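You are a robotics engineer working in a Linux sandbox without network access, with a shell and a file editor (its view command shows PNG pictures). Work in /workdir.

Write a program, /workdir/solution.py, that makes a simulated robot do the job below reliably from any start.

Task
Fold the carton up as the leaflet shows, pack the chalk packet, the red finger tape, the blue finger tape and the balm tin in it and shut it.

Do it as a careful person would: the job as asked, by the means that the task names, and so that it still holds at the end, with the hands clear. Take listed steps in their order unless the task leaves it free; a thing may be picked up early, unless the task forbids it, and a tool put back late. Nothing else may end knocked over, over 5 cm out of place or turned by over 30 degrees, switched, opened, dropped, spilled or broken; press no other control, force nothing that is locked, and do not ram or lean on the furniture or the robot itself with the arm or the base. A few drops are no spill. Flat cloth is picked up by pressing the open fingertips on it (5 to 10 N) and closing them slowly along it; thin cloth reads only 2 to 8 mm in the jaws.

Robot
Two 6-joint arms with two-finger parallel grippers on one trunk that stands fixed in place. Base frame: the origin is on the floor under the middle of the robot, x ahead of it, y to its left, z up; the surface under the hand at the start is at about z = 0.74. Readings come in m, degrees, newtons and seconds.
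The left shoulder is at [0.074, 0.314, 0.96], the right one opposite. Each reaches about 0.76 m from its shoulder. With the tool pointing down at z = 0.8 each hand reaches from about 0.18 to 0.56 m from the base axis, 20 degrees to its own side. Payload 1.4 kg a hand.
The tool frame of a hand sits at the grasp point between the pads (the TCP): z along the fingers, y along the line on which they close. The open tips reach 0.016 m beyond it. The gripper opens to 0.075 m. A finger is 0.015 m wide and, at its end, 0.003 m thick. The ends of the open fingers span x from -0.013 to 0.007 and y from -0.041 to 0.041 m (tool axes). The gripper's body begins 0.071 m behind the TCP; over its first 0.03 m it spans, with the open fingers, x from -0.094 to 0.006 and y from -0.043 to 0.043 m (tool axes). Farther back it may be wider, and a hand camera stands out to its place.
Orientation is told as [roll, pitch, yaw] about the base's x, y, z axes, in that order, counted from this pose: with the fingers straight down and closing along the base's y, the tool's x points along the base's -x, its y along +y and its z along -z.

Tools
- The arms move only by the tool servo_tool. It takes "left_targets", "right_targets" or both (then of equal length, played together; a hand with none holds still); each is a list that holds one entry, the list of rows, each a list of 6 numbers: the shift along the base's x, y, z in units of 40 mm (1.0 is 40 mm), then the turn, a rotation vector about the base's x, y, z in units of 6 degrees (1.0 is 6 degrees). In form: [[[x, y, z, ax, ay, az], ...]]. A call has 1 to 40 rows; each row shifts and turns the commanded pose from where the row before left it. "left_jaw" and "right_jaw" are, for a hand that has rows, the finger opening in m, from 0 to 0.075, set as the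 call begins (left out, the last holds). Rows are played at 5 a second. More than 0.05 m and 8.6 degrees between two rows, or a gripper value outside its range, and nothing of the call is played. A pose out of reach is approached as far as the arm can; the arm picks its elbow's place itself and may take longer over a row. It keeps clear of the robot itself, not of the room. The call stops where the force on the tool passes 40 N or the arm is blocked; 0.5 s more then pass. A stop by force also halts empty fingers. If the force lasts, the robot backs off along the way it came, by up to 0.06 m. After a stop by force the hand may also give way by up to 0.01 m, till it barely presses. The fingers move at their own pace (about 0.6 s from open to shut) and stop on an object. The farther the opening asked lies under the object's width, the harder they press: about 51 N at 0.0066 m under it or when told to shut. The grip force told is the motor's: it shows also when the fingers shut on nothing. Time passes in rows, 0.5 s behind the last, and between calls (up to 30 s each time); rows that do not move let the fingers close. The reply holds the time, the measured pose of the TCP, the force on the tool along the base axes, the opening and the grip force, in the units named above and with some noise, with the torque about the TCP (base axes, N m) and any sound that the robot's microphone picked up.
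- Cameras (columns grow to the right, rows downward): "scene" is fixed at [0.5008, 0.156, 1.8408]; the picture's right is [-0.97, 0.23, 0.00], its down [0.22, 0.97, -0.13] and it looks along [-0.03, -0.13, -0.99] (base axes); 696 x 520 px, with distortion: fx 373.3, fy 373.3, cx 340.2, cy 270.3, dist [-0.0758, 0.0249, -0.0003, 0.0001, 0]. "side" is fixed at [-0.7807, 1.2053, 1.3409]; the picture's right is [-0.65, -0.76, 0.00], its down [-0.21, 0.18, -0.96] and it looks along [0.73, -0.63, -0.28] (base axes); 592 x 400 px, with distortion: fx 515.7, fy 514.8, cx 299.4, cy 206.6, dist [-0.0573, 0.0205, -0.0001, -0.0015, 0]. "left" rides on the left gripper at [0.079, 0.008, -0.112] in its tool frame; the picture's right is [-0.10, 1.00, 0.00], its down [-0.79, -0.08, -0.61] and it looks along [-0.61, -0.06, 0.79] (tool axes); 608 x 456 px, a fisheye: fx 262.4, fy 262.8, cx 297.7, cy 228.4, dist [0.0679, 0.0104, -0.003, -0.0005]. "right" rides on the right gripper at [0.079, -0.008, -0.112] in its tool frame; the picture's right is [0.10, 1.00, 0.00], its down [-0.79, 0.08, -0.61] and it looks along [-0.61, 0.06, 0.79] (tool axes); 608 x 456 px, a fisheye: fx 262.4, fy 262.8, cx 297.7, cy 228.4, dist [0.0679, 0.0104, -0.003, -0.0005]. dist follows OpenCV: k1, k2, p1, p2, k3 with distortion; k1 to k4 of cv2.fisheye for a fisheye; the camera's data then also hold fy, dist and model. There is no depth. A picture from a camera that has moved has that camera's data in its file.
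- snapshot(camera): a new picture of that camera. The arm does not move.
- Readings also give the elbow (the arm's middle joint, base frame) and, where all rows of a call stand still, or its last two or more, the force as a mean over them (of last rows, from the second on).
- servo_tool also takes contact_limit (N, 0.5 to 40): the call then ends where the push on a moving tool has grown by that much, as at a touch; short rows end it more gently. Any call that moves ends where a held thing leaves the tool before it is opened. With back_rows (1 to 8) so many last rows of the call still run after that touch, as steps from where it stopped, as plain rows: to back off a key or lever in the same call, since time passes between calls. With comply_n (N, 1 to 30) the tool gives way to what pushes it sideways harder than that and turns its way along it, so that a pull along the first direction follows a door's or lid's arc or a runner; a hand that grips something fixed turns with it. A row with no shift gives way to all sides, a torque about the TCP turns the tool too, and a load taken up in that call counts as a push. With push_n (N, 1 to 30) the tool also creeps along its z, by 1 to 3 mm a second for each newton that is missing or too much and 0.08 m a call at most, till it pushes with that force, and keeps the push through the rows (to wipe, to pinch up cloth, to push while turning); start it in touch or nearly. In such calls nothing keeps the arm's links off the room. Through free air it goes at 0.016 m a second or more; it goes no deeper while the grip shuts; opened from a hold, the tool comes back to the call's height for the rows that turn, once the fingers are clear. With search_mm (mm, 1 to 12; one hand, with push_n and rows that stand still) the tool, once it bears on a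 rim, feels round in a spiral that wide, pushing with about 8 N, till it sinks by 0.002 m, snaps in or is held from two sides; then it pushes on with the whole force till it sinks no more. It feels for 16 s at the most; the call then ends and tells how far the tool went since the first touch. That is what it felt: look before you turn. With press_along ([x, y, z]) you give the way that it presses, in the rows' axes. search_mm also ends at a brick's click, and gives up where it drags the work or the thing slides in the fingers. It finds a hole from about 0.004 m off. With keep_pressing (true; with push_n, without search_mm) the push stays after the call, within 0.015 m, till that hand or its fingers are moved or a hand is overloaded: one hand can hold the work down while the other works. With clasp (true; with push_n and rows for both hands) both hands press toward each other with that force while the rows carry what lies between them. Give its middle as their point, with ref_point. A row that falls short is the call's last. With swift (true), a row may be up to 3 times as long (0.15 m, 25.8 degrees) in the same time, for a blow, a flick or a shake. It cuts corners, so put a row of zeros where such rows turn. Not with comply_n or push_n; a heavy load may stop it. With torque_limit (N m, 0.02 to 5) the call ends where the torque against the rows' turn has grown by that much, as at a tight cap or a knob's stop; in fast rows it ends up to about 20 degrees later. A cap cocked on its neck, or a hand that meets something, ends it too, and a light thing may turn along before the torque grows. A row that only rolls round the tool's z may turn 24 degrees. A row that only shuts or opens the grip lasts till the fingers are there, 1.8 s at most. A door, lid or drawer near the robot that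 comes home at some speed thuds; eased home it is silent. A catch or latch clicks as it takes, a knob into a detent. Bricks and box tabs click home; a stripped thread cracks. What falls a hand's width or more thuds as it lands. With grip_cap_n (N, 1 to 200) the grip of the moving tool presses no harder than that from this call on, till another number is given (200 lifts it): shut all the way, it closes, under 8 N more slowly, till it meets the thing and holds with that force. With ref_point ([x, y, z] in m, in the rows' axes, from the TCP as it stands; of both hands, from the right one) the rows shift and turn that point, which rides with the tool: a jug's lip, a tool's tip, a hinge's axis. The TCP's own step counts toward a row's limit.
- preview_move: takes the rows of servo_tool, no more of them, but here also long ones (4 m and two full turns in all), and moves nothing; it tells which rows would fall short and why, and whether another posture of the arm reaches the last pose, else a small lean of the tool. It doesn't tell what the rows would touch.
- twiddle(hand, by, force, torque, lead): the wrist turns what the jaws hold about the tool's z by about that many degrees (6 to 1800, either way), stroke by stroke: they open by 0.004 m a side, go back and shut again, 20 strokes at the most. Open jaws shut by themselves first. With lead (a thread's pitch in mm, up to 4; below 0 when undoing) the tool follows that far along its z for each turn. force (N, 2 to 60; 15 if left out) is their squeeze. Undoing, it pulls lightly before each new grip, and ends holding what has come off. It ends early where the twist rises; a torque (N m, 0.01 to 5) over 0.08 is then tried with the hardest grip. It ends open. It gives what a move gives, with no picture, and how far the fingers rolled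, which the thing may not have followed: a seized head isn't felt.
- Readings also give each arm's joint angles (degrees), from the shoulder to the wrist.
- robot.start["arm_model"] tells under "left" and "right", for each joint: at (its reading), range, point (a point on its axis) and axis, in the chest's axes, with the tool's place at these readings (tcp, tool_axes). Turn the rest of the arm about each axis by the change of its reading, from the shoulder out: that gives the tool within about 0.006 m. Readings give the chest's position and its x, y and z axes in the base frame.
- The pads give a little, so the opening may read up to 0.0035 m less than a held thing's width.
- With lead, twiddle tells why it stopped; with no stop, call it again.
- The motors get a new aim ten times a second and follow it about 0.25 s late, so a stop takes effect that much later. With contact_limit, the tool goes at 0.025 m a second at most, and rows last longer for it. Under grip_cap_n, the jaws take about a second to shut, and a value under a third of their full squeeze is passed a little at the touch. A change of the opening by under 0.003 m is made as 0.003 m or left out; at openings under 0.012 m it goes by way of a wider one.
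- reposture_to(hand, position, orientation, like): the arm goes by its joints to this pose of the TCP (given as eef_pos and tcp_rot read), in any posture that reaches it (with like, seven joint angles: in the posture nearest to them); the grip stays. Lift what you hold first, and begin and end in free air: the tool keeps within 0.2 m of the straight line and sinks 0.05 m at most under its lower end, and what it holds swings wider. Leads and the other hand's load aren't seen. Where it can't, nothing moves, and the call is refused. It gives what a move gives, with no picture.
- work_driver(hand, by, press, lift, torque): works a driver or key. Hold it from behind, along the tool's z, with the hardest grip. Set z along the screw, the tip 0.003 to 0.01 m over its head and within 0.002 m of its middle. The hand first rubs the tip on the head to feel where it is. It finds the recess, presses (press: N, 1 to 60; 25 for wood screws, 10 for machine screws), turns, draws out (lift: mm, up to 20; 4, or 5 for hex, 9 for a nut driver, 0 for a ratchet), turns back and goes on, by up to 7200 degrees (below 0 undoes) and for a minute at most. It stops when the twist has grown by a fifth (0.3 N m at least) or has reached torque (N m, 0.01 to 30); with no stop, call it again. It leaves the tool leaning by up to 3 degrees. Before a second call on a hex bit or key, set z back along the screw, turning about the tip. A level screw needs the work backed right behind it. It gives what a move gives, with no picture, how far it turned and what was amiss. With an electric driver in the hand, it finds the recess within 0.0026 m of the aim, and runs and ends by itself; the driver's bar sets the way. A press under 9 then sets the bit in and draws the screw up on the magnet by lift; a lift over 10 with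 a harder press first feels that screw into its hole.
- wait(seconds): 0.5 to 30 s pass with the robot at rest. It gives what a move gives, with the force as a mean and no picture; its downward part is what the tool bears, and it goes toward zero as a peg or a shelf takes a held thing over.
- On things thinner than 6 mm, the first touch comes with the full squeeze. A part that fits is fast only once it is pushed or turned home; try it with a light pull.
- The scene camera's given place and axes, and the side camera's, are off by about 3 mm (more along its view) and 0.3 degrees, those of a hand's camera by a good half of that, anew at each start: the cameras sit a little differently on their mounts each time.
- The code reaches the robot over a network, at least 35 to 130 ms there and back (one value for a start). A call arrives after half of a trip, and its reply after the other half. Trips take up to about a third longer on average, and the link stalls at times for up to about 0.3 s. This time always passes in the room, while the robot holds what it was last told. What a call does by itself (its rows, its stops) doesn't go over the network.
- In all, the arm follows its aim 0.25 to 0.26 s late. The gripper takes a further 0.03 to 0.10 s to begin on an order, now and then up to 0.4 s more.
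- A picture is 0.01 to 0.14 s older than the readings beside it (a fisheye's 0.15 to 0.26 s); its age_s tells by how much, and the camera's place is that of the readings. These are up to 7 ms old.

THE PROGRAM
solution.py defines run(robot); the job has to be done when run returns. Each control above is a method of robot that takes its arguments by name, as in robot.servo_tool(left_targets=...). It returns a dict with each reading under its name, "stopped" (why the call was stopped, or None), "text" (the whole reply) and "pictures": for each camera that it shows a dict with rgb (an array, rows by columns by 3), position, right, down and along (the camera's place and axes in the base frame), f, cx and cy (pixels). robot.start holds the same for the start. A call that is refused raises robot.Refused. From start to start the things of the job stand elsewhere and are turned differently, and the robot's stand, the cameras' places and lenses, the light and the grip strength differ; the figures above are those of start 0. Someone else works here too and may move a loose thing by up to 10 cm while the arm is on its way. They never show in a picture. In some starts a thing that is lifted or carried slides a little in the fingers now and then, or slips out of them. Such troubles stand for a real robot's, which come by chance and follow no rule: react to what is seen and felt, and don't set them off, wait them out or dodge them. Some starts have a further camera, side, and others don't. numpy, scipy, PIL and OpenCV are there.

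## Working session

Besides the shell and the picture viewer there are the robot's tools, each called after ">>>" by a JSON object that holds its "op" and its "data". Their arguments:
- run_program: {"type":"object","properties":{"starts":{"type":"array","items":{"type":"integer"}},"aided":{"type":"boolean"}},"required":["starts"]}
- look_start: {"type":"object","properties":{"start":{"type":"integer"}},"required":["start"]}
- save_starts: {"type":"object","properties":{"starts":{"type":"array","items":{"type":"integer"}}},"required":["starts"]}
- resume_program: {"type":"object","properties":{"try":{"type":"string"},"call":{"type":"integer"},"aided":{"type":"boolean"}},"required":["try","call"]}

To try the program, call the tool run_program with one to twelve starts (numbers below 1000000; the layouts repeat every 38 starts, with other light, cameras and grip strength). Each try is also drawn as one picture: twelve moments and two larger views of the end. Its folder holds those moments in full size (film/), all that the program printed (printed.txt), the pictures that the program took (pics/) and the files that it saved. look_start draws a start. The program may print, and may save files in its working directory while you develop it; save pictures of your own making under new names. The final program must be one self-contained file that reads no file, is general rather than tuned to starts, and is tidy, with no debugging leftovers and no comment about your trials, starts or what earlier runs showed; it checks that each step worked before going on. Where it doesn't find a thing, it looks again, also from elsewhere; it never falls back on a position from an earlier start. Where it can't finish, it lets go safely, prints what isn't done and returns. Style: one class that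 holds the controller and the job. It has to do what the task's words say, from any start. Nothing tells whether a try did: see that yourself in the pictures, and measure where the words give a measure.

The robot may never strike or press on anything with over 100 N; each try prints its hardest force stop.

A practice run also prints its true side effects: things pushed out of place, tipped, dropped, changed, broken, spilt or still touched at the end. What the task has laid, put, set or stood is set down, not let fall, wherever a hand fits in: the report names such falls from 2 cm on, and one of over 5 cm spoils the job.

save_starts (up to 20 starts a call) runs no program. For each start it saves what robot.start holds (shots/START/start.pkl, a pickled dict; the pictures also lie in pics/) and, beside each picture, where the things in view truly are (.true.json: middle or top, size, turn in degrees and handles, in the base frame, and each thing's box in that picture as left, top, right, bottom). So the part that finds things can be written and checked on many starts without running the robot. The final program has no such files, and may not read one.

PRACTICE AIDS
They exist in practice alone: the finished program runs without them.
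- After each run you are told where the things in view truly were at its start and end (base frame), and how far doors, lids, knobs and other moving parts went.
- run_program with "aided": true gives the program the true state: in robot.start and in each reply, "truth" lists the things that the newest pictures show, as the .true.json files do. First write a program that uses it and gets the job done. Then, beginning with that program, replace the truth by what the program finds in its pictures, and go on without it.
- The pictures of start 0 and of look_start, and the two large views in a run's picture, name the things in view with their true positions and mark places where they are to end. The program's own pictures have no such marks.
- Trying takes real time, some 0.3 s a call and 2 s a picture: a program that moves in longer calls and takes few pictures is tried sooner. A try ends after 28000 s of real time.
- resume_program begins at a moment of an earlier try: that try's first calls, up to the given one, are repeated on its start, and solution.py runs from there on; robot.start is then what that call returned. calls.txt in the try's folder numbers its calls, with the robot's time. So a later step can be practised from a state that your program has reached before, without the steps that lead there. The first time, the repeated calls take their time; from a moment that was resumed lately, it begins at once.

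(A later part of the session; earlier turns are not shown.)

View /workdir/runs/150_start303/film.png

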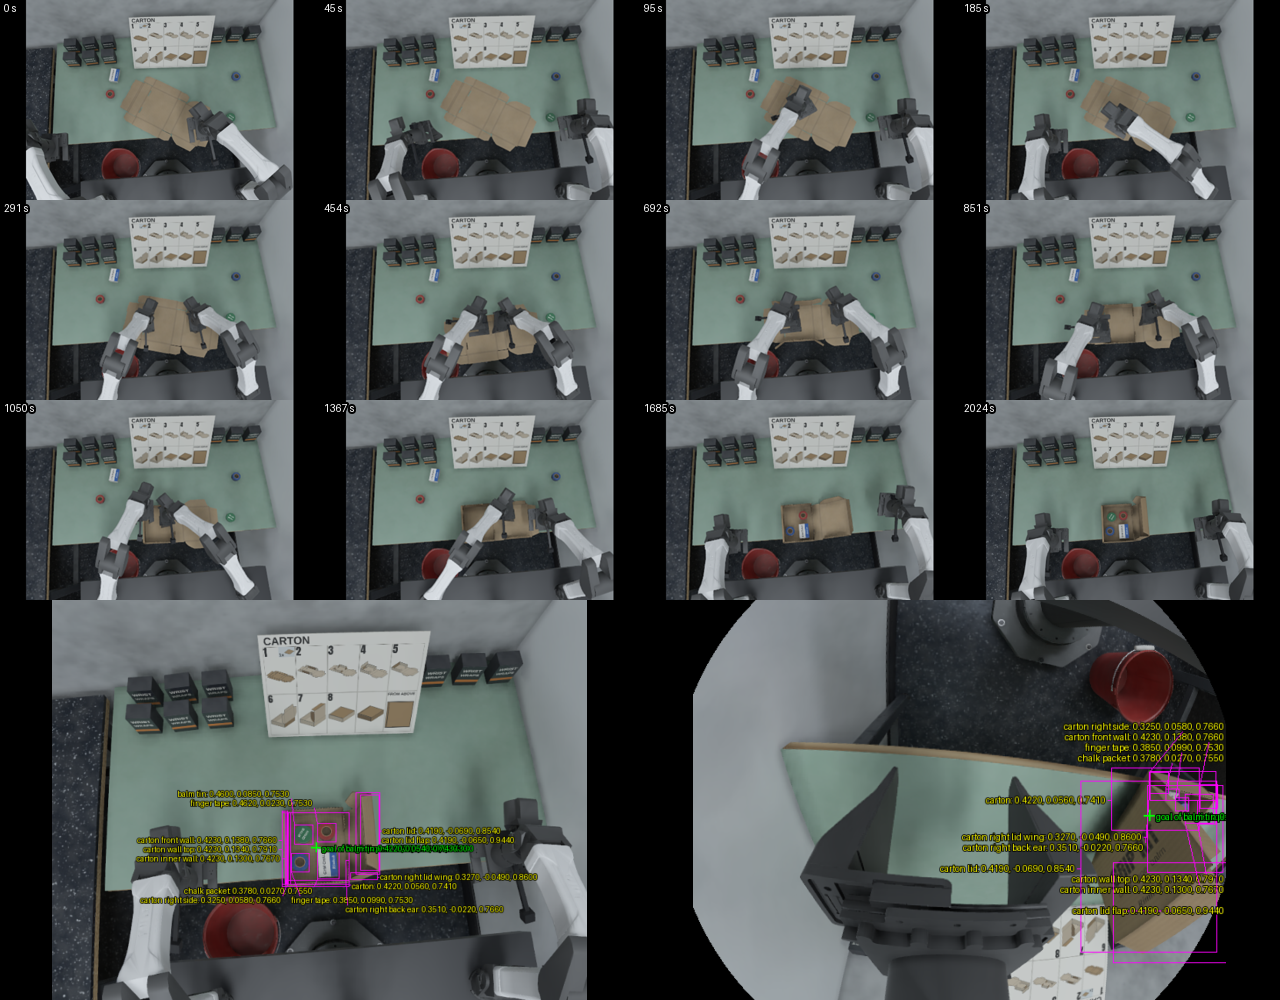

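```bash
cd /workdir && cat src/f_fold.py
```

```text
    # ------------------------------------------------------------------ folding

    def crease(self, part, shift, camera):
        """The crease of a part whose parent lies flat, `shift` (x, y) along from its middle."""
        panel = PANELS[part]
        return Crease(self.at(*(panel.outward * panel.crease)[:2] + shift, CARD / 2),
                      about(UP, self.place[2]) @ panel.outward, panel.width, camera)

    def start_fold(self, hand, crease, angle, attempt):
        """Bend flat card up: the inner finger, the heel, holds it down behind the crease; the outer one, the claw,
        takes its edge; and the hand rolls."""
        def heel(opening):
            return finger(level, -crease.out, opening + 0.002)

        def claw():
            return self.place_of(hand, finger(level, crease.out, self.width(hand))) @ crease.out

        def rolled(roll, force, share=1, closing=0):
            turn, opening = about(axis, roll) @ level, self.width(hand) - closing
            return Way(foot + turn @ (heel(opening * share) - heel(opening)), turn, force, heel(opening * share))

        def plan(lean):
            turn = slant(crease.camera, lean, crease.out, -2.7)
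            return [Way(foot, about(axis, roll) @ turn, press, finger(turn, -crease.out, opening))
                    for roll, opening in ((-2.5, JAW), (12, JAW), (24, JAW), (37, JAW), (37, 0.05))]

        axis, press = np.cross(crease.out, UP), -(26, 26, 22)[attempt % 3] * UP - 4 * crease.out
        foot = crease.at - crease.out * (JAW - crease.width * cos(angle) - 0.007) + CARD / 2 * UP
        if foot[0] < self.edge + 0.03:
            raise OutOfReach(hand, self.edge + 0.038 - foot[0])
        level = about(axis, 2.5) @ self.choose(hand, map(plan, (0, 12, 22, 28)))[0].turn
        self.travel(hand, Way(foot + 0.009 * UP, about(axis, -2) @ level, spot=heel(JAW)), JAW)
        askew = np.degrees(between(self.chain(hand, self.joints(hand))[1], self.pose(hand)[1])) @ axis
        overhangs = (foot + crease.out * JAW)[0] < self.edge     # then the heel bears it all, which twists the wrist
        touch = np.interp(abs(askew) + 3 * overhangs, [3, 6], [25, 16]) * (1, 0.9, 0.75)[attempt % 3]
        idle = self.now[hand + "_torque"] @ axis
        self.move({hand: [rolled(-2, -6 * UP, 0), rolled(0, -touch * UP, 0.2)]}, step=0.004, degrees=0.5)
        for part in np.linspace(0, 1, 10)[:-1]:
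            share = (idle - self.now[hand + "_torque"] @ axis) / (touch * JAW / 2)
            if share > (0.5, 0.7, 0.25)[attempt % 3]:
                break
            self.move({hand: rolled(4 * (part + 1 / 9), -touch * UP, 0.2 + 0.8 * (part + 1 / 9))})
        for opening in 0.068, 0.063, 0.058:
            before = claw()
            self.grip(hand, opening, cap=200, rows=2)
            if before - claw() < 0.0025 or self.now[hand + "_gripper_force"] > 10:
                break
        foot = np.r_[self.place_of(hand, heel(self.width(hand)))[:2], TABLE + CARD]
        ways = [rolled(4 * share, press, 0.2 + 0.8 * share) for share in np.linspace(part, 1, 7)[1:]]
        self.move({hand: ways + [rolled(20, press, 1, 0.005), rolled(37, 0.72 * press, 1, 0.012)]},
                  degrees=2, jaws={hand: 0.035}, cap=12 + attempt % 4)
        self.move({hand: rolled(37, -5 * UP)}, jaws={hand: JAW}, cap=200)
        self.move({hand: [raised(rolled(37, 0 * UP), TABLE + 0.007), raised(rolled(15, 0 * UP), TABLE + 0.063)]})

    def swing(self, hand, crease, start, end, press=0, seconds=0, tilts=(7, 1, -5), leans=(15, 25), opening=JAW):
        """Push started card over its crease with the outer finger's pad, and press it there for a while."""
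        def contact(angle, tilt=0):
            inset = min(np.interp(angle, [60, 110], [0.010, 0.012]), crease.width * sin(min(angle, 90)) - 0.002)
            if angle < 86 - tilt:
                return crease.at + rising(out, angle) * crease.width - inset * (UP + out * sin(tilt))
            return crease.at + rising(out, angle) * (crease.width - inset) - rising(out, angle + 90) * CARD / 2

        def plan(tilt, lean):
            turn = slant(crease.camera, lean, -out, tilt)
            spot = finger(turn, out, opening) + 0.002 * X
            return [Way(contact(start, tilt) + out * 0.012, turn, spot=spot)] + [
                Way(contact(angle, tilt), turn, -rising(out, angle) * 5 * ramp(angle, 75, 35), spot) for angle in angles]

        out, last = crease.out, end - 15 * (press > 0)
        angles = np.linspace(start, last, 2 + int((last - start) / 16))
        first, touch, *ways = self.choose(hand, (plan(tilt, lean) for tilt in tilts for lean in leans))
        self.travel(hand, first, opening)
        self.move({hand: touch}, step=0.01)
        self.lead(hand, [(way, rising(out, angle + 90)) for way, angle in zip(ways, angles[1:])],
                  0.21 / crease.width * ramp(start, 95, 45), 8 if press else 12)
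        if press:
            self.move({hand: first._replace(at=contact(end), force=unit(rising(out, end + 90) - UP) * press)}, step=0.004)
        if seconds:
            self.call("wait", seconds=seconds)
        back = [crease.at + rising(out, angle) * (crease.width - 0.008) - rising(out, angle + 90) * CARD
                for angle in np.arange(end, 85, -12)]
        self.move({hand: [first._replace(at=at) for at in back + [crease.at + out * 0.012 + UP * 0.08]]}, step=0.015)

    def fold_sides(self):
        self.fold_side(-self.near)
        self.bring(max(self.bench[0], self.edge + 0.114))
        self.fold_side(self.near)

    def fold_side(self, sign):
        """Card springs back, so a side is folded well past upright, harder each time, till it stays."""
        hand, name = self.front, SIDE_NAMES[sign]
        side, press, unsure = f"{name} side", 12 if sign == self.near else 14.5, {}

        def act(attempt):
            nonlocal press
            crease, angle = self.crease(side, (0, -0.023), self.outward(hand)), self.folds[side]
            if angle < 17:
                unsure[side] = 0, angle + 40
                self.withdraw(self.back)
                self.start_fold(hand, crease, angle, attempt)
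                return
            press = min(20, press + np.clip(0.6 * (89 - angle), 1, 3) * (angle > 70))
            unsure.update({side: (10, 110), f"{name} front ear": (-50, 10), f"{name} back ear": (-50, 10)})
            self.hold(self.back, (0, 0.065, CARD), 30, 22)
            self.swing(hand, crease, min(angle, 75), 150, press, 15)

        self.fold(f"the {side} does not stay up", lambda: self.look_at_side(sign, unsure),
                  lambda: self.folds[side] > 86.5, act, 12)

    def look_at_side(self, sign, unsure):
        self.look(self.front, (0.04 * sign, -0.11), self.outward(self.front), unsure, 28)

    def fold_ears(self):
        self.bring_back()
        for hand in self.back, self.front:
            self.withdraw(self.other(hand))
            for sign in self.near, -self.near:
                self.fold_ear(hand, sign)
        for sign in -self.near, self.near:
            self.right_side(sign)

    def right_side(self, sign):
        """A side that has sagged would hold its ears up in the way of the inner wall."""
        side, tries = f"{SIDE_NAMES[sign]} side", 0

        def act(_):
            nonlocal tries
            tries += 1
            self.hold(self.back, (0, 0.108, CARD), 30, 24)
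            self.swing(self.front, self.crease(side, (0, -0.01), self.outward(self.front)), 72, 93 + 4 * tries)

        self.fold(f"the {side} sags", lambda: self.look_at_side(sign, {side: (66, 100)}),
                  lambda: self.folds[side] > 87.5 - 2 * tries, act, 6)

    def fold_ear(self, hand, sign):
        back = hand == self.back
        ear = f"{SIDE_NAMES[sign]} {'back' if back else 'front'} ear"
        end, gap = 1 if back else -1, 0.014

        def act(attempt):
            nonlocal gap
            self.hold(self.other(hand), *(((0, -0.05, CARD), 30, 15) if back else ((0, 0.108, CARD), 30, 24)))
            corner = self.at(sign * 0.0965, end * 0.078)
            axes = self.outward(hand), -sign * self.near * self.robotward
            if self.folds[ear] < 30 and attempt % 3 < 2:
                self.start_ear(hand, corner, *axes, self.folds[ear])
            else:
                gap = max(0.007, gap - 0.004 * (self.folds[ear] > 65))
                self.squeeze_ear(hand, corner, *axes, np.clip(self.folds[ear], 30, 60), gap)

        self.fold(f"the {ear} does not stay in",
                  lambda: self.look(hand, (0.04 * sign, 0.11 * end), self.outward(hand), {ear: (-50, 120)}),
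                  lambda: self.folds[ear] > 81, act, 8)

    def start_ear(self, hand, corner, ahead, inward, start):
        """Push an ear, which stands `ahead` from its corner, round to the inside with the outer finger's pad."""
        def plan(yaw, lean, tilt):
            ways = []
            for angle in np.r_[start - 17, start - 3, np.linspace(start + 5, 85, 10), 60, 30]:
                twist = np.interp(angle, [0, 50], [0, yaw])
                across = inward * cos(angle) - ahead * sin(angle)
                facing = inward * cos(twist) - ahead * sin(twist)
                turn = slant(ahead * cos(twist) + inward * sin(twist), lean, facing, tilt)
                ways.append(Way(corner + (ahead * cos(angle) + inward * sin(angle)) * 0.047
                                - across * np.interp(angle - twist, [0, 60], [0.0015, 0.007])
                                + UP * np.interp(angle, [0, 60], [0.012, 0.02]),
                                turn, across * 2 * (1 < len(ways) < 12), finger(turn, -facing, 0.06)))
            return ways + [raised(ways[-1], TABLE + 0.065)]

        self.grip(hand, 0.06, cap=200, rows=3)
        ways = self.choose(hand, (plan(yaw, *tilts) for yaw in (35, 20, 5) for tilts in ((20, 8), (28, 8), (28, 3))))
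        self.travel(hand, ways[0])
        self.move({hand: ways[1:12]}, step=0.012)
        self.move({hand: ways[12:]}, step=0.012)

    def squeeze_ear(self, hand, corner, ahead, inward, start, gap):
        """Draw an ear on round with the inner finger, and squeeze it toward its side till `gap` is left.

        The finger rises on the way, which keeps the ear's lower corner from digging in.
        """
        def plan(yaw, lean, tilt):
            ways = []
            for angle, opening in zip(angles, [0.055] * 5 + [0.05, 0.044, 0.034, gap]):
                twist = np.interp(angle, [40, 105], [yaw, 0])
                across = inward * cos(angle) - ahead * sin(angle)
                turn = slant(ahead * cos(twist) + inward * sin(twist), lean, X, tilt)
                ways.append(Way(corner - inward * 0.001 + (ahead * cos(angle) + inward * sin(angle)) * 0.041
                                - across * 0.006 + UP * np.interp(angle, [start, 100], [0.015, 0.028]), turn,
                                across * np.interp(angle, [start, 70, 100, 130], [0, 1.5, 1.5, 0]),
                                finger(turn, inward, opening + 0.004)))
            return ways

        angles = [start - 25, start, 65, 80, 100, 115, 130, 145, 180 - np.degrees(np.arcsin((gap - 0.006) / 0.041))]
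        self.grip(hand, 0.055, cap=200, rows=3)
        ways = self.choose(hand, (plan(yaw, *tilts) for yaw in (30, 15, 0)
                                  for tilts in ((20, 0), (28, 0), (20, -6), (28, 6), (28, 12))))
        self.travel(hand, ways[0])
        self.move({hand: ways[1:5]}, step=0.012)
        self.move({hand: ways[5:7]}, step=0.008, jaws={hand: 0.044})
        self.move({hand: ways[7:]}, step=0.008, jaws={hand: gap})
        self.move({hand: raised(ways[-1], TABLE + 0.067)}, step=0.008, jaws={hand: gap + 0.012})

    def fold_front(self):
        """The inner wall is started first, but only so far that a finger gets under it: its crease has to stay stiff."""
        hand, clicks, unsure, pressed, started, lifts = self.front, self.clicks, {}, False, False, 0

        def bent(*parts):
            return sum(self.folds[part] for part in parts)

        def look():
            if self.clicks > clicks:
                unsure.clear()
                self.folds.update({"front wall": 90, "wall top": 88, "inner wall": 92})
            self.look(hand, (0, -0.12), self.robotward, unsure)

        def act(attempt):
            nonlocal pressed, started, lifts
            if bent("front wall") > 80:         # only the rolled-in inner wall keeps it so upright
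                if pressed:
                    self.hold(self.back, (0.01 * self.near, 0.01, CARD), 18, 22)
                    self.travel(hand, Way(self.at(0, -0.074, 0.022), slant(self.robotward)), 0.04)
                    if self.place_of(hand)[2] > TABLE + 0.032:
                        raise Fault("the inner wall has sprung out")
                    self.stroke_front(9 + 3 * (attempt % 3))
                self.press_wall_top()
                pressed = True
            elif bent("front wall") < 20 and bent("wall top", "inner wall") < (6 if started else 12 + 6 * lifts):
                unsure["inner wall"], started = (0, 50), True
                self.hold(self.back, (0, 0.108, CARD), 30, 24)
                crease = Crease(self.at(0.028 * self.near, -0.134, CARD / 2), -self.lidward, 0.05, self.robotward)
                self.start_fold(hand, crease, bent("wall top", "inner wall"), attempt)
            else:
                flat, pressed = bent("front wall") < (20 if bent("wall top", "inner wall") < 50 else 35), False
                unsure.update({"front wall": (0, 100), "inner wall": (0, bent("inner wall") + 12 if flat else 120)})
                self.hold(self.back, (0.01 * self.near, 0.01, CARD), 18, 22)
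                if flat:
                    started, lifts = False, lifts + 1
                    self.lift_front()
                    self.folds["front wall"] = 45
                else:
                    self.roll_front()
                    self.folds.update({"front wall": 90, "wall top": 70, "inner wall": 105})

        self.fold("the inner wall's tabs do not click in", look, lambda: pressed and self.clicks > clicks, act, 18)
        self.locked = [part for part in PARTS if re.search("front|top|inner|side", part)]
        self.folds.update(dict.fromkeys(self.locked, 90.0))

    def overhang(self, undercut=0):
        """How far the front wall and what hangs on it reach out, less `undercut` times their height there."""
        parts = "front wall", "wall top", "inner wall"
        bends = np.cumsum([self.folds[part] for part in parts])
        return np.cumsum([PANELS[part].width for part in parts] * (cos(bends) - undercut * sin(bends))).max()

    def lift_front(self):
        """Get a finger under the raised card and push the front wall up past upright."""
        hand, out, length = self.front, -self.lidward, self.overhang(1) + 0.0045
        radius = 0.071 if self.folds["wall top"] + self.folds["inner wall"] < 50 else 0.036
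        turn = slant(self.robotward, 0, -out, 45)
        spot = finger(turn, out, JAW)
        self.travel(hand, Way(self.at(0, -0.0935 - self.overhang(), 0.002), turn, spot=spot), JAW)
        self.move({hand: Way(self.at(0, -0.0815 - length, 0.002), turn, -out * 2.5, spot)}, step=0.01)
        self.move({hand: [Way(self.at(0, -0.0815) + rising(out, angle) * np.interp(angle, [4, 30], [length, radius]),
                              turn, rising(out, angle + 90) * 0.25 / radius * min(1, angle / 20)
                              - rising(out, angle) * 2 * ramp(angle, 60, 30), spot)
                          for angle in np.linspace(8, 105, 16)]}, step=0.01)
        self.move({hand: [Way(self.at(0, y, z), turn, spot=spot) for y, z in ((-0.11, radius), (-0.15, 0.075), (-0.17, 0.12))]})

    def roll_front(self):
        """Roll the inner wall over the ears and down with the inner finger.

        The finger pushes close to the inner wall's crease; from farther out only that one would give, not the wall top's.
        """
        hand, inward = self.front, self.lidward

        def way(y, z, opening, force=0 * UP, tilt=25):
            turn = slant(self.robotward, 0, inward, tilt)
            return Way(self.at(0, y, z), turn, force, finger(turn, inward, opening + 0.002))

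        def rolling(bend, wall, opening, force):
            top = np.clip(bend - 33, 0, 90)
            return way(-0.0815 - 0.0492 * cos(wall) + 0.0067 * sin(top) + inset * sin(bend) - 0.002 * cos(bend),
                       0.0015 + 0.0492 * sin(wall) + 0.0067 * cos(top) + inset * cos(bend) + 0.002 * sin(bend),
                       opening, force)

        if self.folds["wall top"] + self.folds["inner wall"] < 50:
            opening, push, inset = 0.045, 0, 0.011
            self.travel(hand, way(-0.105 - self.overhang(), 0.067, opening), opening)
            self.move({hand: [way(-0.12, 0.067, opening), rolling(20, 90, opening, rising(inward, -10) * 4)]}, step=0.01)
            for bend, force in (45, 12), (65, 14):
                self.move({hand: rolling(bend, 90, opening, rising(inward, -bend) * force)}, step=0.005)
        else:       # card that is bent already would slide from under the inner finger, so the outer one raises the wall
            opening, push, inset = 0.028, 3, 0.013
            self.travel(hand, way(-0.15, 0.064, 0.037, tilt=45), 0.037)
            self.lead(hand, [(way(y, 0.064, 0.037, tilt=45), inward) for y in (-0.1, -0.08, -0.066, -0.056)], 1, 6, slack=0.003)
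        for more in 0, 3, 6, 9:
            pressing = rolling(82, 88, opening, (push + more / 2) * inward - (14 + more) * UP)
            self.move({hand: pressing}, step=0.005, jaws={hand: opening})
            if self.place_of(hand, pressing.spot)[2] < TABLE + 0.051:
                break
            self.move({hand: rolling(78, 90, opening, -6 * UP)})        # lets ears that are pushed inward spring back
        else:
            self.rise(hand, TABLE + 0.1)
            raise Fault("the inner wall does not go over the ears")
        self.move({hand: rolling(90, 88, 0.026, -14 * UP)}, step=0.005, jaws={hand: 0.026})
        for z, tilt in (0.044, 22), (0.036, 15), (0.026, 8):
            self.move({hand: way(-0.083 + 0.026 * cos(tilt), z, 0.026, -13 * UP, tilt)}, step=0.005)
        self.move({hand: Way(self.at(0, -0.078, 0.016), slant(self.robotward), -5 * UP)}, step=0.006, jaws={hand: 0.016})
        for opening in 0.007, 0.03:
            self.grip(hand, opening, rows=4)
        self.stroke_front(10)

    def stroke_front(self, squeeze):
        """Pinch the double wall lightly and stroke it down, which draws the inner wall's tabs into their slots."""
        hand, turn = self.front, slant(self.robotward)
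        self.move({hand: Way(self.at(0, -0.077, 0.022), turn)}, step=0.01)
        self.grip(hand, 0, cap=squeeze, rows=8)
        self.move({hand: Way(self.at(0, -0.078, 0.012), turn, -(6 + squeeze) * UP)}, step=0.001)
        self.move({hand: Way(self.at(0, -0.078, 0.008), turn)})
        for opening in 0.03, 0.06:
            self.grip(hand, opening, cap=200, rows=4)
        self.rise(hand, TABLE + 0.1)

    def press_wall_top(self):
        """Press the rolled wall down over each of its tabs, so that they click into the base."""
        hand, turn = self.front, slant(self.outward(self.front))
        self.withdraw(self.back)
        for x in -0.04, 0.04:
            self.travel(hand, Way(self.at(x, -0.078, 0.06), turn), 0)
            for force in 7, 16, 26:
                self.move({hand: Way(self.at(x, -0.078, 0.053), turn, -force * UP)})

    def crease_lid(self):
        """The wings and the flap need the table behind the lid, so they are creased while it lies flat."""
        for sign in -self.near, self.near:
            self.crease_wing(sign)
        self.bring_back()
        self.crease_flap()

    def crease_wing(self, sign):
        hand, wing, unsure = self.back, f"{SIDE_NAMES[sign]} wing", {}

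        def act(attempt):
            angle = self.folds[wing]
            if angle < 17:
                unsure[wing] = 0, angle + 45
                self.withdraw(self.front)
                self.start_fold(hand, self.crease(wing, (0, 0.22), self.lidward), angle, attempt)
            else:
                unsure[wing] = 10, 110
                self.hold(self.front, (0, 0.16, CARD), 30, 22)
                self.swing(hand, self.crease(wing, (0, 0.245), self.lidward), min(angle, 75), 168, 14, 10 * (angle > 70))

        self.fold(f"the lid's {wing} does not stay up", lambda: self.look(hand, (0.05 * sign, 0.27), self.lidward, unsure, 22),
                  lambda: self.folds[wing] > 88.5, act, 10)

    def crease_flap(self):
        """The flap is left short of square: its spring against the front wall is what keeps the lid shut."""
        hand, end, unsure = self.back, 112, {}

        def act(attempt):
            nonlocal end
            crease, angle = self.crease("flap", (0, 0), self.robotward), self.folds["flap"]
            if angle < 17:
                unsure["flap"] = 0, angle + 40
                self.withdraw(self.front)
                self.start_fold(hand, crease, angle, attempt)
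            else:
                unsure["flap"] = 10, 90
                end = min(140, end + (56 - angle) / 0.6 * (angle > 38))
                self.hold(self.front, (0, 0.195, CARD), 30, 22)
                self.swing(hand, crease, angle, end, tilts=[35], leans=(0, 12), opening=0.04)

        self.fold("the flap does not stay up", lambda: self.look(hand, (0.05 * self.near, 0.3), self.robotward, unsure),
                  lambda: self.folds["flap"] > 49, act, 10)

    def fold_back(self):
        unsure = {}

        def act(_):
            self.hold(self.front, (0, -0.01, CARD), 20, 22)
            if self.folds["back wall"] < 10:
                unsure["back wall"] = 0, 30
                self.lift_lid()
            else:
                unsure["back wall"] = 6, 60
                self.push_back_wall()

        turn = slant(self.robotward, 0, -self.lidward, 20)
        self.persist("the back wall does not come up",
                     lambda: self.peer(self.back, Way(self.at(0.07 * self.near, 0.3, 0.17), turn), unsure),
                     lambda: self.folds["back wall"] > 28, act, 6)

    def lift_lid(self):
        """Lift the lid by its near wing, so that it stays high enough for a finger to get under it."""
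        hand, lidward, turn = self.back, self.lidward, slant(self.lidward)

        def way(angle, force=0):
            at = self.at(0.09 * self.near, 0.0815, CARD / 2) + rising(lidward, angle) * 0.12 + rising(lidward, angle + 90) * 0.018
            return Way(at, turn, force * (rising(lidward, angle + 90) * 2.5 + rising(lidward, angle) * 2))

        self.travel(hand, way(self.folds["back wall"]), 0.04)
        self.grip(hand, 0, cap=10)
        self.move({hand: [way(angle, 1) for angle in np.arange(8, 61, 8.5)]}, step=0.01)
        self.move({hand: [way(angle) for angle in (50, 40, 30)]}, step=0.01)
        self.grip(hand, 0.04, cap=200)
        self.move({hand: Way(way(30).at + 0.07 * UP - 0.03 * lidward, turn)})

    def on_lid(self, wall, lid, distance):
        """A point of the lid's outside and the way to push there, with the back wall and the lid at these angles."""
        inward = rising(self.lidward, wall + lid + 90)
        return (self.at(0, 0.0815, CARD / 2) + rising(self.lidward, wall) * 0.049
                + rising(self.lidward, wall + lid) * distance - inward * 0.002), inward

    def push_back_wall(self):
        """Push the lid up from below till the back wall stands, and hold it so till the crease has set."""
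        hand, lidward = self.back, self.lidward
        turn = slant(self.robotward, 0, -lidward, 45)
        spot = finger(turn, lidward, JAW)
        under = self.on_lid(self.folds["back wall"], self.folds["lid"], 0.153)[0]
        under[2] = max(TABLE + 0.006, under[2] - 0.028)
        self.travel(hand, Way(under + lidward * 0.04, turn, spot=spot), JAW)
        self.move({hand: Way(under - lidward * 0.018, turn, spot=spot)}, step=0.015)
        steps = [self.on_lid(angle, 5, 0.128) for angle in (*range(15, 86, 10), 93)]
        self.lead(hand, [(Way(at, turn, spot=spot), inward) for at, inward in steps], 1.5, 5)
        self.call("wait", seconds=15)
        self.move({hand: [Way(self.on_lid(angle, 0, 0.128)[0], turn, spot=spot) for angle in range(80, 29, -10)]}, step=0.01)
        self.move({hand: Way(self.at(0, 0.32, 0.1), turn, spot=spot)})
        self.folds["back wall"] = 42
```

```bash
cd /workdir && cat src/e_about.py; cat src/b_class.py
```

```text
    # ------------------------------------------------------------------ getting about the carton

    def at(self, x, y, z=0.0):
        """A point given in the carton's frame."""
        return np.r_[self.place[:2], TABLE] + about(UP, self.place[2]) @ [x, y, z]

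    @property
    def lidward(self):
        return about(UP, self.place[2]) @ Y

    @property
    def robotward(self):
        return about(UP, self.place[2]) @ X * self.near

    def outward(self, hand):
        """From the carton toward the end that the hand works at."""
        return self.lidward if hand == self.back else -self.lidward

    def other(self, hand):
        return self.front if hand == self.back else self.back

    def clearance(self, start, end):
        """The level at which a hand passes over all that stands near the line between two points."""
        turns, shifts = panel_frames(self.place, self.folds)
        owner = RIMS[:, 6].astype(int)
        points = np.einsum("nij,nj->ni", turns[owner], RIMS[:, :3]) + shifts[owner] - start * [1, 1, 0]
        run = (end - start)[:2]
        nearest = np.clip(points[:, :2] @ run / max(run @ run, 1e-9), 0, 1)[:, None] * run
        return points[np.linalg.norm(points[:, :2] - nearest, axis=1) < 0.11, 2].max(initial=TABLE + 0.025) + 0.025

    def homeward(self, hand, point):
        return unit(np.r_[self.arms[hand].points[0, :2] - point[:2], 0])

    def lifted(self, hand, way, level):
        """The way raised to the level; the fingers swing outward, or toward plumb, where the arm would not reach so high."""
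        axis, plumb = np.cross(UP, self.homeward(hand, way.at)), np.cross(UP, way.turn[:, 2])
        swings = sorted(product(range(0, 49, 8), (0, 0.3, 0.6, 1)), key=lambda swing: swing[0] + 45 * swing[1])
        for bend, (lean, share) in product((np.radians(27), STRAIGHT_ELBOW), swings):
            above = raised(way._replace(turn=about(axis, lean) @ spin(plumb * share) @ way.turn), level)
            q = self.posture(hand, above)
            if above.at[2] == way.at[2] or q is not None and self.elbow(hand, q) > bend:
                return above
        raise Fault(f"the {hand} hand cannot get up so high")

    def rise(self, hand, level):
        """Stop pushing, and lift the hand to the level."""
        here = self.aim(hand, self.arms[hand].spot)
        if here.force.any() or hull(here)[:, 2].min() < level - 0.004:
            self.move({hand: [raised(here, 0), self.lifted(hand, here, level)]})

    def travel(self, hand, way, jaw=None):
        """Go over the top of everything to a point of a path, and come down on it."""
        level = self.clearance(self.aim(hand).at, way.at)
        self.rise(hand, level)
        if hand in self.lost:
            self.find_command(hand)
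        above = self.lifted(hand, way, level)
        self.move({hand: above}, step=0.03, degrees=7, **({} if jaw is None else dict(jaws={hand: jaw}, cap=200)))
        if above.at[2] > way.at[2] or way.force.any():
            self.move({hand: way}, step=0.012)

    def withdraw(self, hand):
        home = HOME * [1, HANDS[hand], 1]
        if np.linalg.norm((self.aim(hand).at - home)[:2]) > 0.01:
            self.travel(hand, Way(home, DOWN))

    def recover(self):
        """Let go of the card and get both hands up and out of each other's way, from wherever they are."""
        first, second = sorted(HANDS, key=lambda hand: self.arms[hand].post is not None)
        for hand in first, second, first:       # the second may have been in the way of the first
            try:
                if hand in self.lost:
                    self.take_over(hand)
                if 0.002 < self.width(hand) < JAW - 0.005:
                    self.grip(hand, JAW, cap=200)
                self.rise(hand, TABLE + 0.13)
                if hand in self.lost:
                    self.find_command(hand)
                if self.place is not None:
                    self.withdraw(hand)
            except Fault as fault:
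                print(f"The {hand} hand could not draw back:", fault)

    def hold(self, hand, spot, tilt, force, inward=0):
        """Hold the carton down at a spot of its frame, with shut fingers that slant in from the hand's end."""
        if self.arms[hand].post != spot:
            turns = (slant(self.robotward, lean, -self.outward(hand), tilt) for lean in (0, 10, 20))
            way, = self.choose(hand, ([Way(self.at(*spot), turn, -force * UP - inward * self.outward(hand))]
                                      for turn in turns), elbow=30)
            self.travel(hand, Way(way.at + 0.006 * UP, way.turn), 0)
            self.move({hand: way}, step=0.004)
            self.arms[hand].post = spot

    def peer(self, hand, way, unsure):
        """Look at the carton from a pose, or from nearer home if that is out of reach, and note what has changed."""
        homeward, level = self.homeward(hand, way.at), hull(way)[:, 2].min() + 0.025 * (self.misses % 3)
        askew = np.arctan2(np.cross(way.turn[:, 0], homeward)[2], way.turn[:, 0] @ homeward)
        ways = (raised(Way(way.at + homeward * short,
                           about(np.cross(UP, homeward), 250 * short) @ spin(UP * askew * share) @ way.turn), level)
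                for short, share in ((0, 0), (0.015, 0), (-0.02, 0), (0.03, 0.15), (0.06, 0.4), (0.1, 0.8), (0.14, 1)))
        self.travel(hand, self.choose(hand, ([way] for way in ways))[0], JAW)
        view = self.view(hand)
        self.note(view, unsure)
        return view

    def look(self, hand, spot, camera, unsure, lean=15):
        """Look at a spot of the carton's frame from a side."""
        point = self.at(*spot)
        self.peer(hand, raised(Way(point, slant(camera, lean)), max(TABLE + 0.09, self.clearance(point, point))), unsure)

    def fold(self, failure, look, done, act, tries):
        """Persist in a fold; slide the carton where it has strayed, or where the work is out of reach."""
        def act_or_slide(attempt):
            ahead = np.clip(self.place[0], self.first_bench[0], self.bench[0] + 0.05)
            if (abs(np.r_[self.place[:2] - [ahead, self.bench[1]], wrap(self.place[2] - self.bench[2])]) > [0.04, 0.035, 9]).any():
                return self.bring(ahead)
            try:
                act(attempt)
            except OutOfReach as trouble:
                self.recover()
                self.bring(max(self.place[0] + trouble.shift, self.edge + 0.04))

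        self.persist(failure, look, done, act_or_slide, tries)

    def bring_back(self):
        if self.place[0] > self.bench[0] + 0.02:
            self.bring(self.bench[0])

    def bring(self, ahead):
        """Slide the carton, under a fingertip of each hand, till it lies square at the bench and so far ahead."""
        def miss():
            return np.r_[goal[:2] - self.place[:2], wrap(goal[2] - self.place[2])]

        def there():
            return (abs(miss()) < np.multiply([0.006, 0.012, 2.5], 1 + max(0, drags - 2) / 2)).all()

        def drag(attempt):
            nonlocal drags
            shift = miss() * 0.6 ** (attempt - drags)       # a shorter drag after one that could not be made
            places = [self.place + shift * part for part in np.linspace(0, 1, 2 + int(abs(shift[2]) / 8))]
            paths = {}
            for hand, y in (self.front, -0.06), (self.back, 0.19):
                x = self.near * np.clip((self.at(0, y)[0] - ahead) * 0.6, -0.06, min(0.06, ahead - self.edge - 0.025))
                points = [np.r_[place[:2], TABLE] + about(UP, place[2]) @ [x, y, CARD] for place in places]
                pull = unit(points[-1] - points[0]) * 5.5
                paths[hand] = self.choose(hand, (
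                    [Way(point, slant(-X, lean), pull - 12 * UP) for point, lean in zip(points, np.linspace(*leans, len(points)))]
                    for leans in sorted(product((0, 12, 24), repeat=2), key=sum)))
            drags += 1
            for hand, ways in paths.items():
                self.travel(hand, Way(ways[0].at + 0.003 * UP, ways[0].turn), 0)
            self.move({hand: ways[0]._replace(force=-12 * UP) for hand, ways in paths.items()}, step=0.004)
            starts = {hand: self.place_of(hand) - ways[0].at for hand, ways in paths.items()}
            self.move(paths, step=0.008)
            for _ in range(3):
                lags = {hand: (ways[-1].at + starts[hand] - self.place_of(hand)) * [1, 1, 0] for hand, ways in paths.items()}
                if max(map(np.linalg.norm, lags.values())) > 0.004:
                    self.move({hand: ways[-1]._replace(force=self.arms[hand].force + 170 * lags[hand].clip(-0.015, 0.015))
                               for hand, ways in paths.items()})
            ends = {hand: Way(np.r_[self.place_of(hand)[:2], TABLE + CARD], ways[-1].turn) for hand, ways in paths.items()}
            self.place = self.place + 0.9 * shift
            self.move({hand: [way._replace(force=-12 * UP), way, self.lifted(hand, way, TABLE + 0.08)]
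                       for hand, way in ends.items()})

        goal, drags = np.r_[ahead, self.bench[1:]], 0
        self.persist("the carton does not slide into place",
                     lambda: self.look(self.front, (0, -0.06), self.outward(self.front), {}), there, drag, 10)
class CartonPacker:
    """The controller and the job."""

    def __init__(self, robot):
        self.robot, self.now = robot, robot.start
        self.arms = {hand: self.make_arm(hand) for hand in HANDS}
        self.lost = set()                       # hands whose commanded pose the robot has changed by itself
        self.clicks = 0
        self.table_colour = {camera: table_colour(develop(robot.start["pictures"][camera])) for camera in ("scene", *HANDS)}
        self.edge = self.wall = -np.inf         # x of the table's near edge, y of the wall on the right
        self.leaflet = np.zeros((0, 3))         # the part of the table that it covers
        self.foot = np.inf                      # the least x of that part
        self.stock = np.zeros(TABLE_GRID.shape[:2], bool)       # where other things stand at the back
        self.place = None                       # of the carton: x, y, heading
        self.folds = dict.fromkeys(PARTS, 0.0)
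        self.locked = []                        # parts that the clicked tabs hold square
        self.misses = 0                         # looks in a row that did not show the carton as expected
        self.items = {}                         # name: place
        for hand in HANDS:
            self.arms[hand].bias = self.chain(hand, TRUE_POSTURE)[2][:3]
            self.take_over(hand)

    def steps(self):
        return [("finding the carton and the things", self.get_bearings),
                ("making room", self.make_room),
                ("folding the sides up", self.fold_sides),
                ("folding the ears in", self.fold_ears),
                ("folding the front wall up and rolling it in", self.fold_front),
                ("creasing the lid's wings and flap", self.crease_lid),
                ("folding the back wall up", self.fold_back),
                ("packing", self.pack),
                ("shutting the lid", self.shut)]

    def work(self):
        """Do the steps in order, and leave the hands clear whatever comes of them."""
        steps = self.steps()
        for number, (_, step) in enumerate(steps):
            try:
                step()
            except Exception as trouble:
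                print(f"Gave up: {trouble}. Not done:", "; ".join(name for name, _ in steps[number:]))
                break
        self.recover()

    def persist(self, failure, look, done, act, tries=4):
        """Look, and act till a look shows that it is done; `act` gets the number of its try."""
        for attempt in range(tries + 1):
            try:
                look()
                if done():
                    return
                if attempt < tries:
                    act(attempt)
            except Fault as fault:
                print("Trying again:", fault)
                self.recover()
        raise Fault(failure)
```

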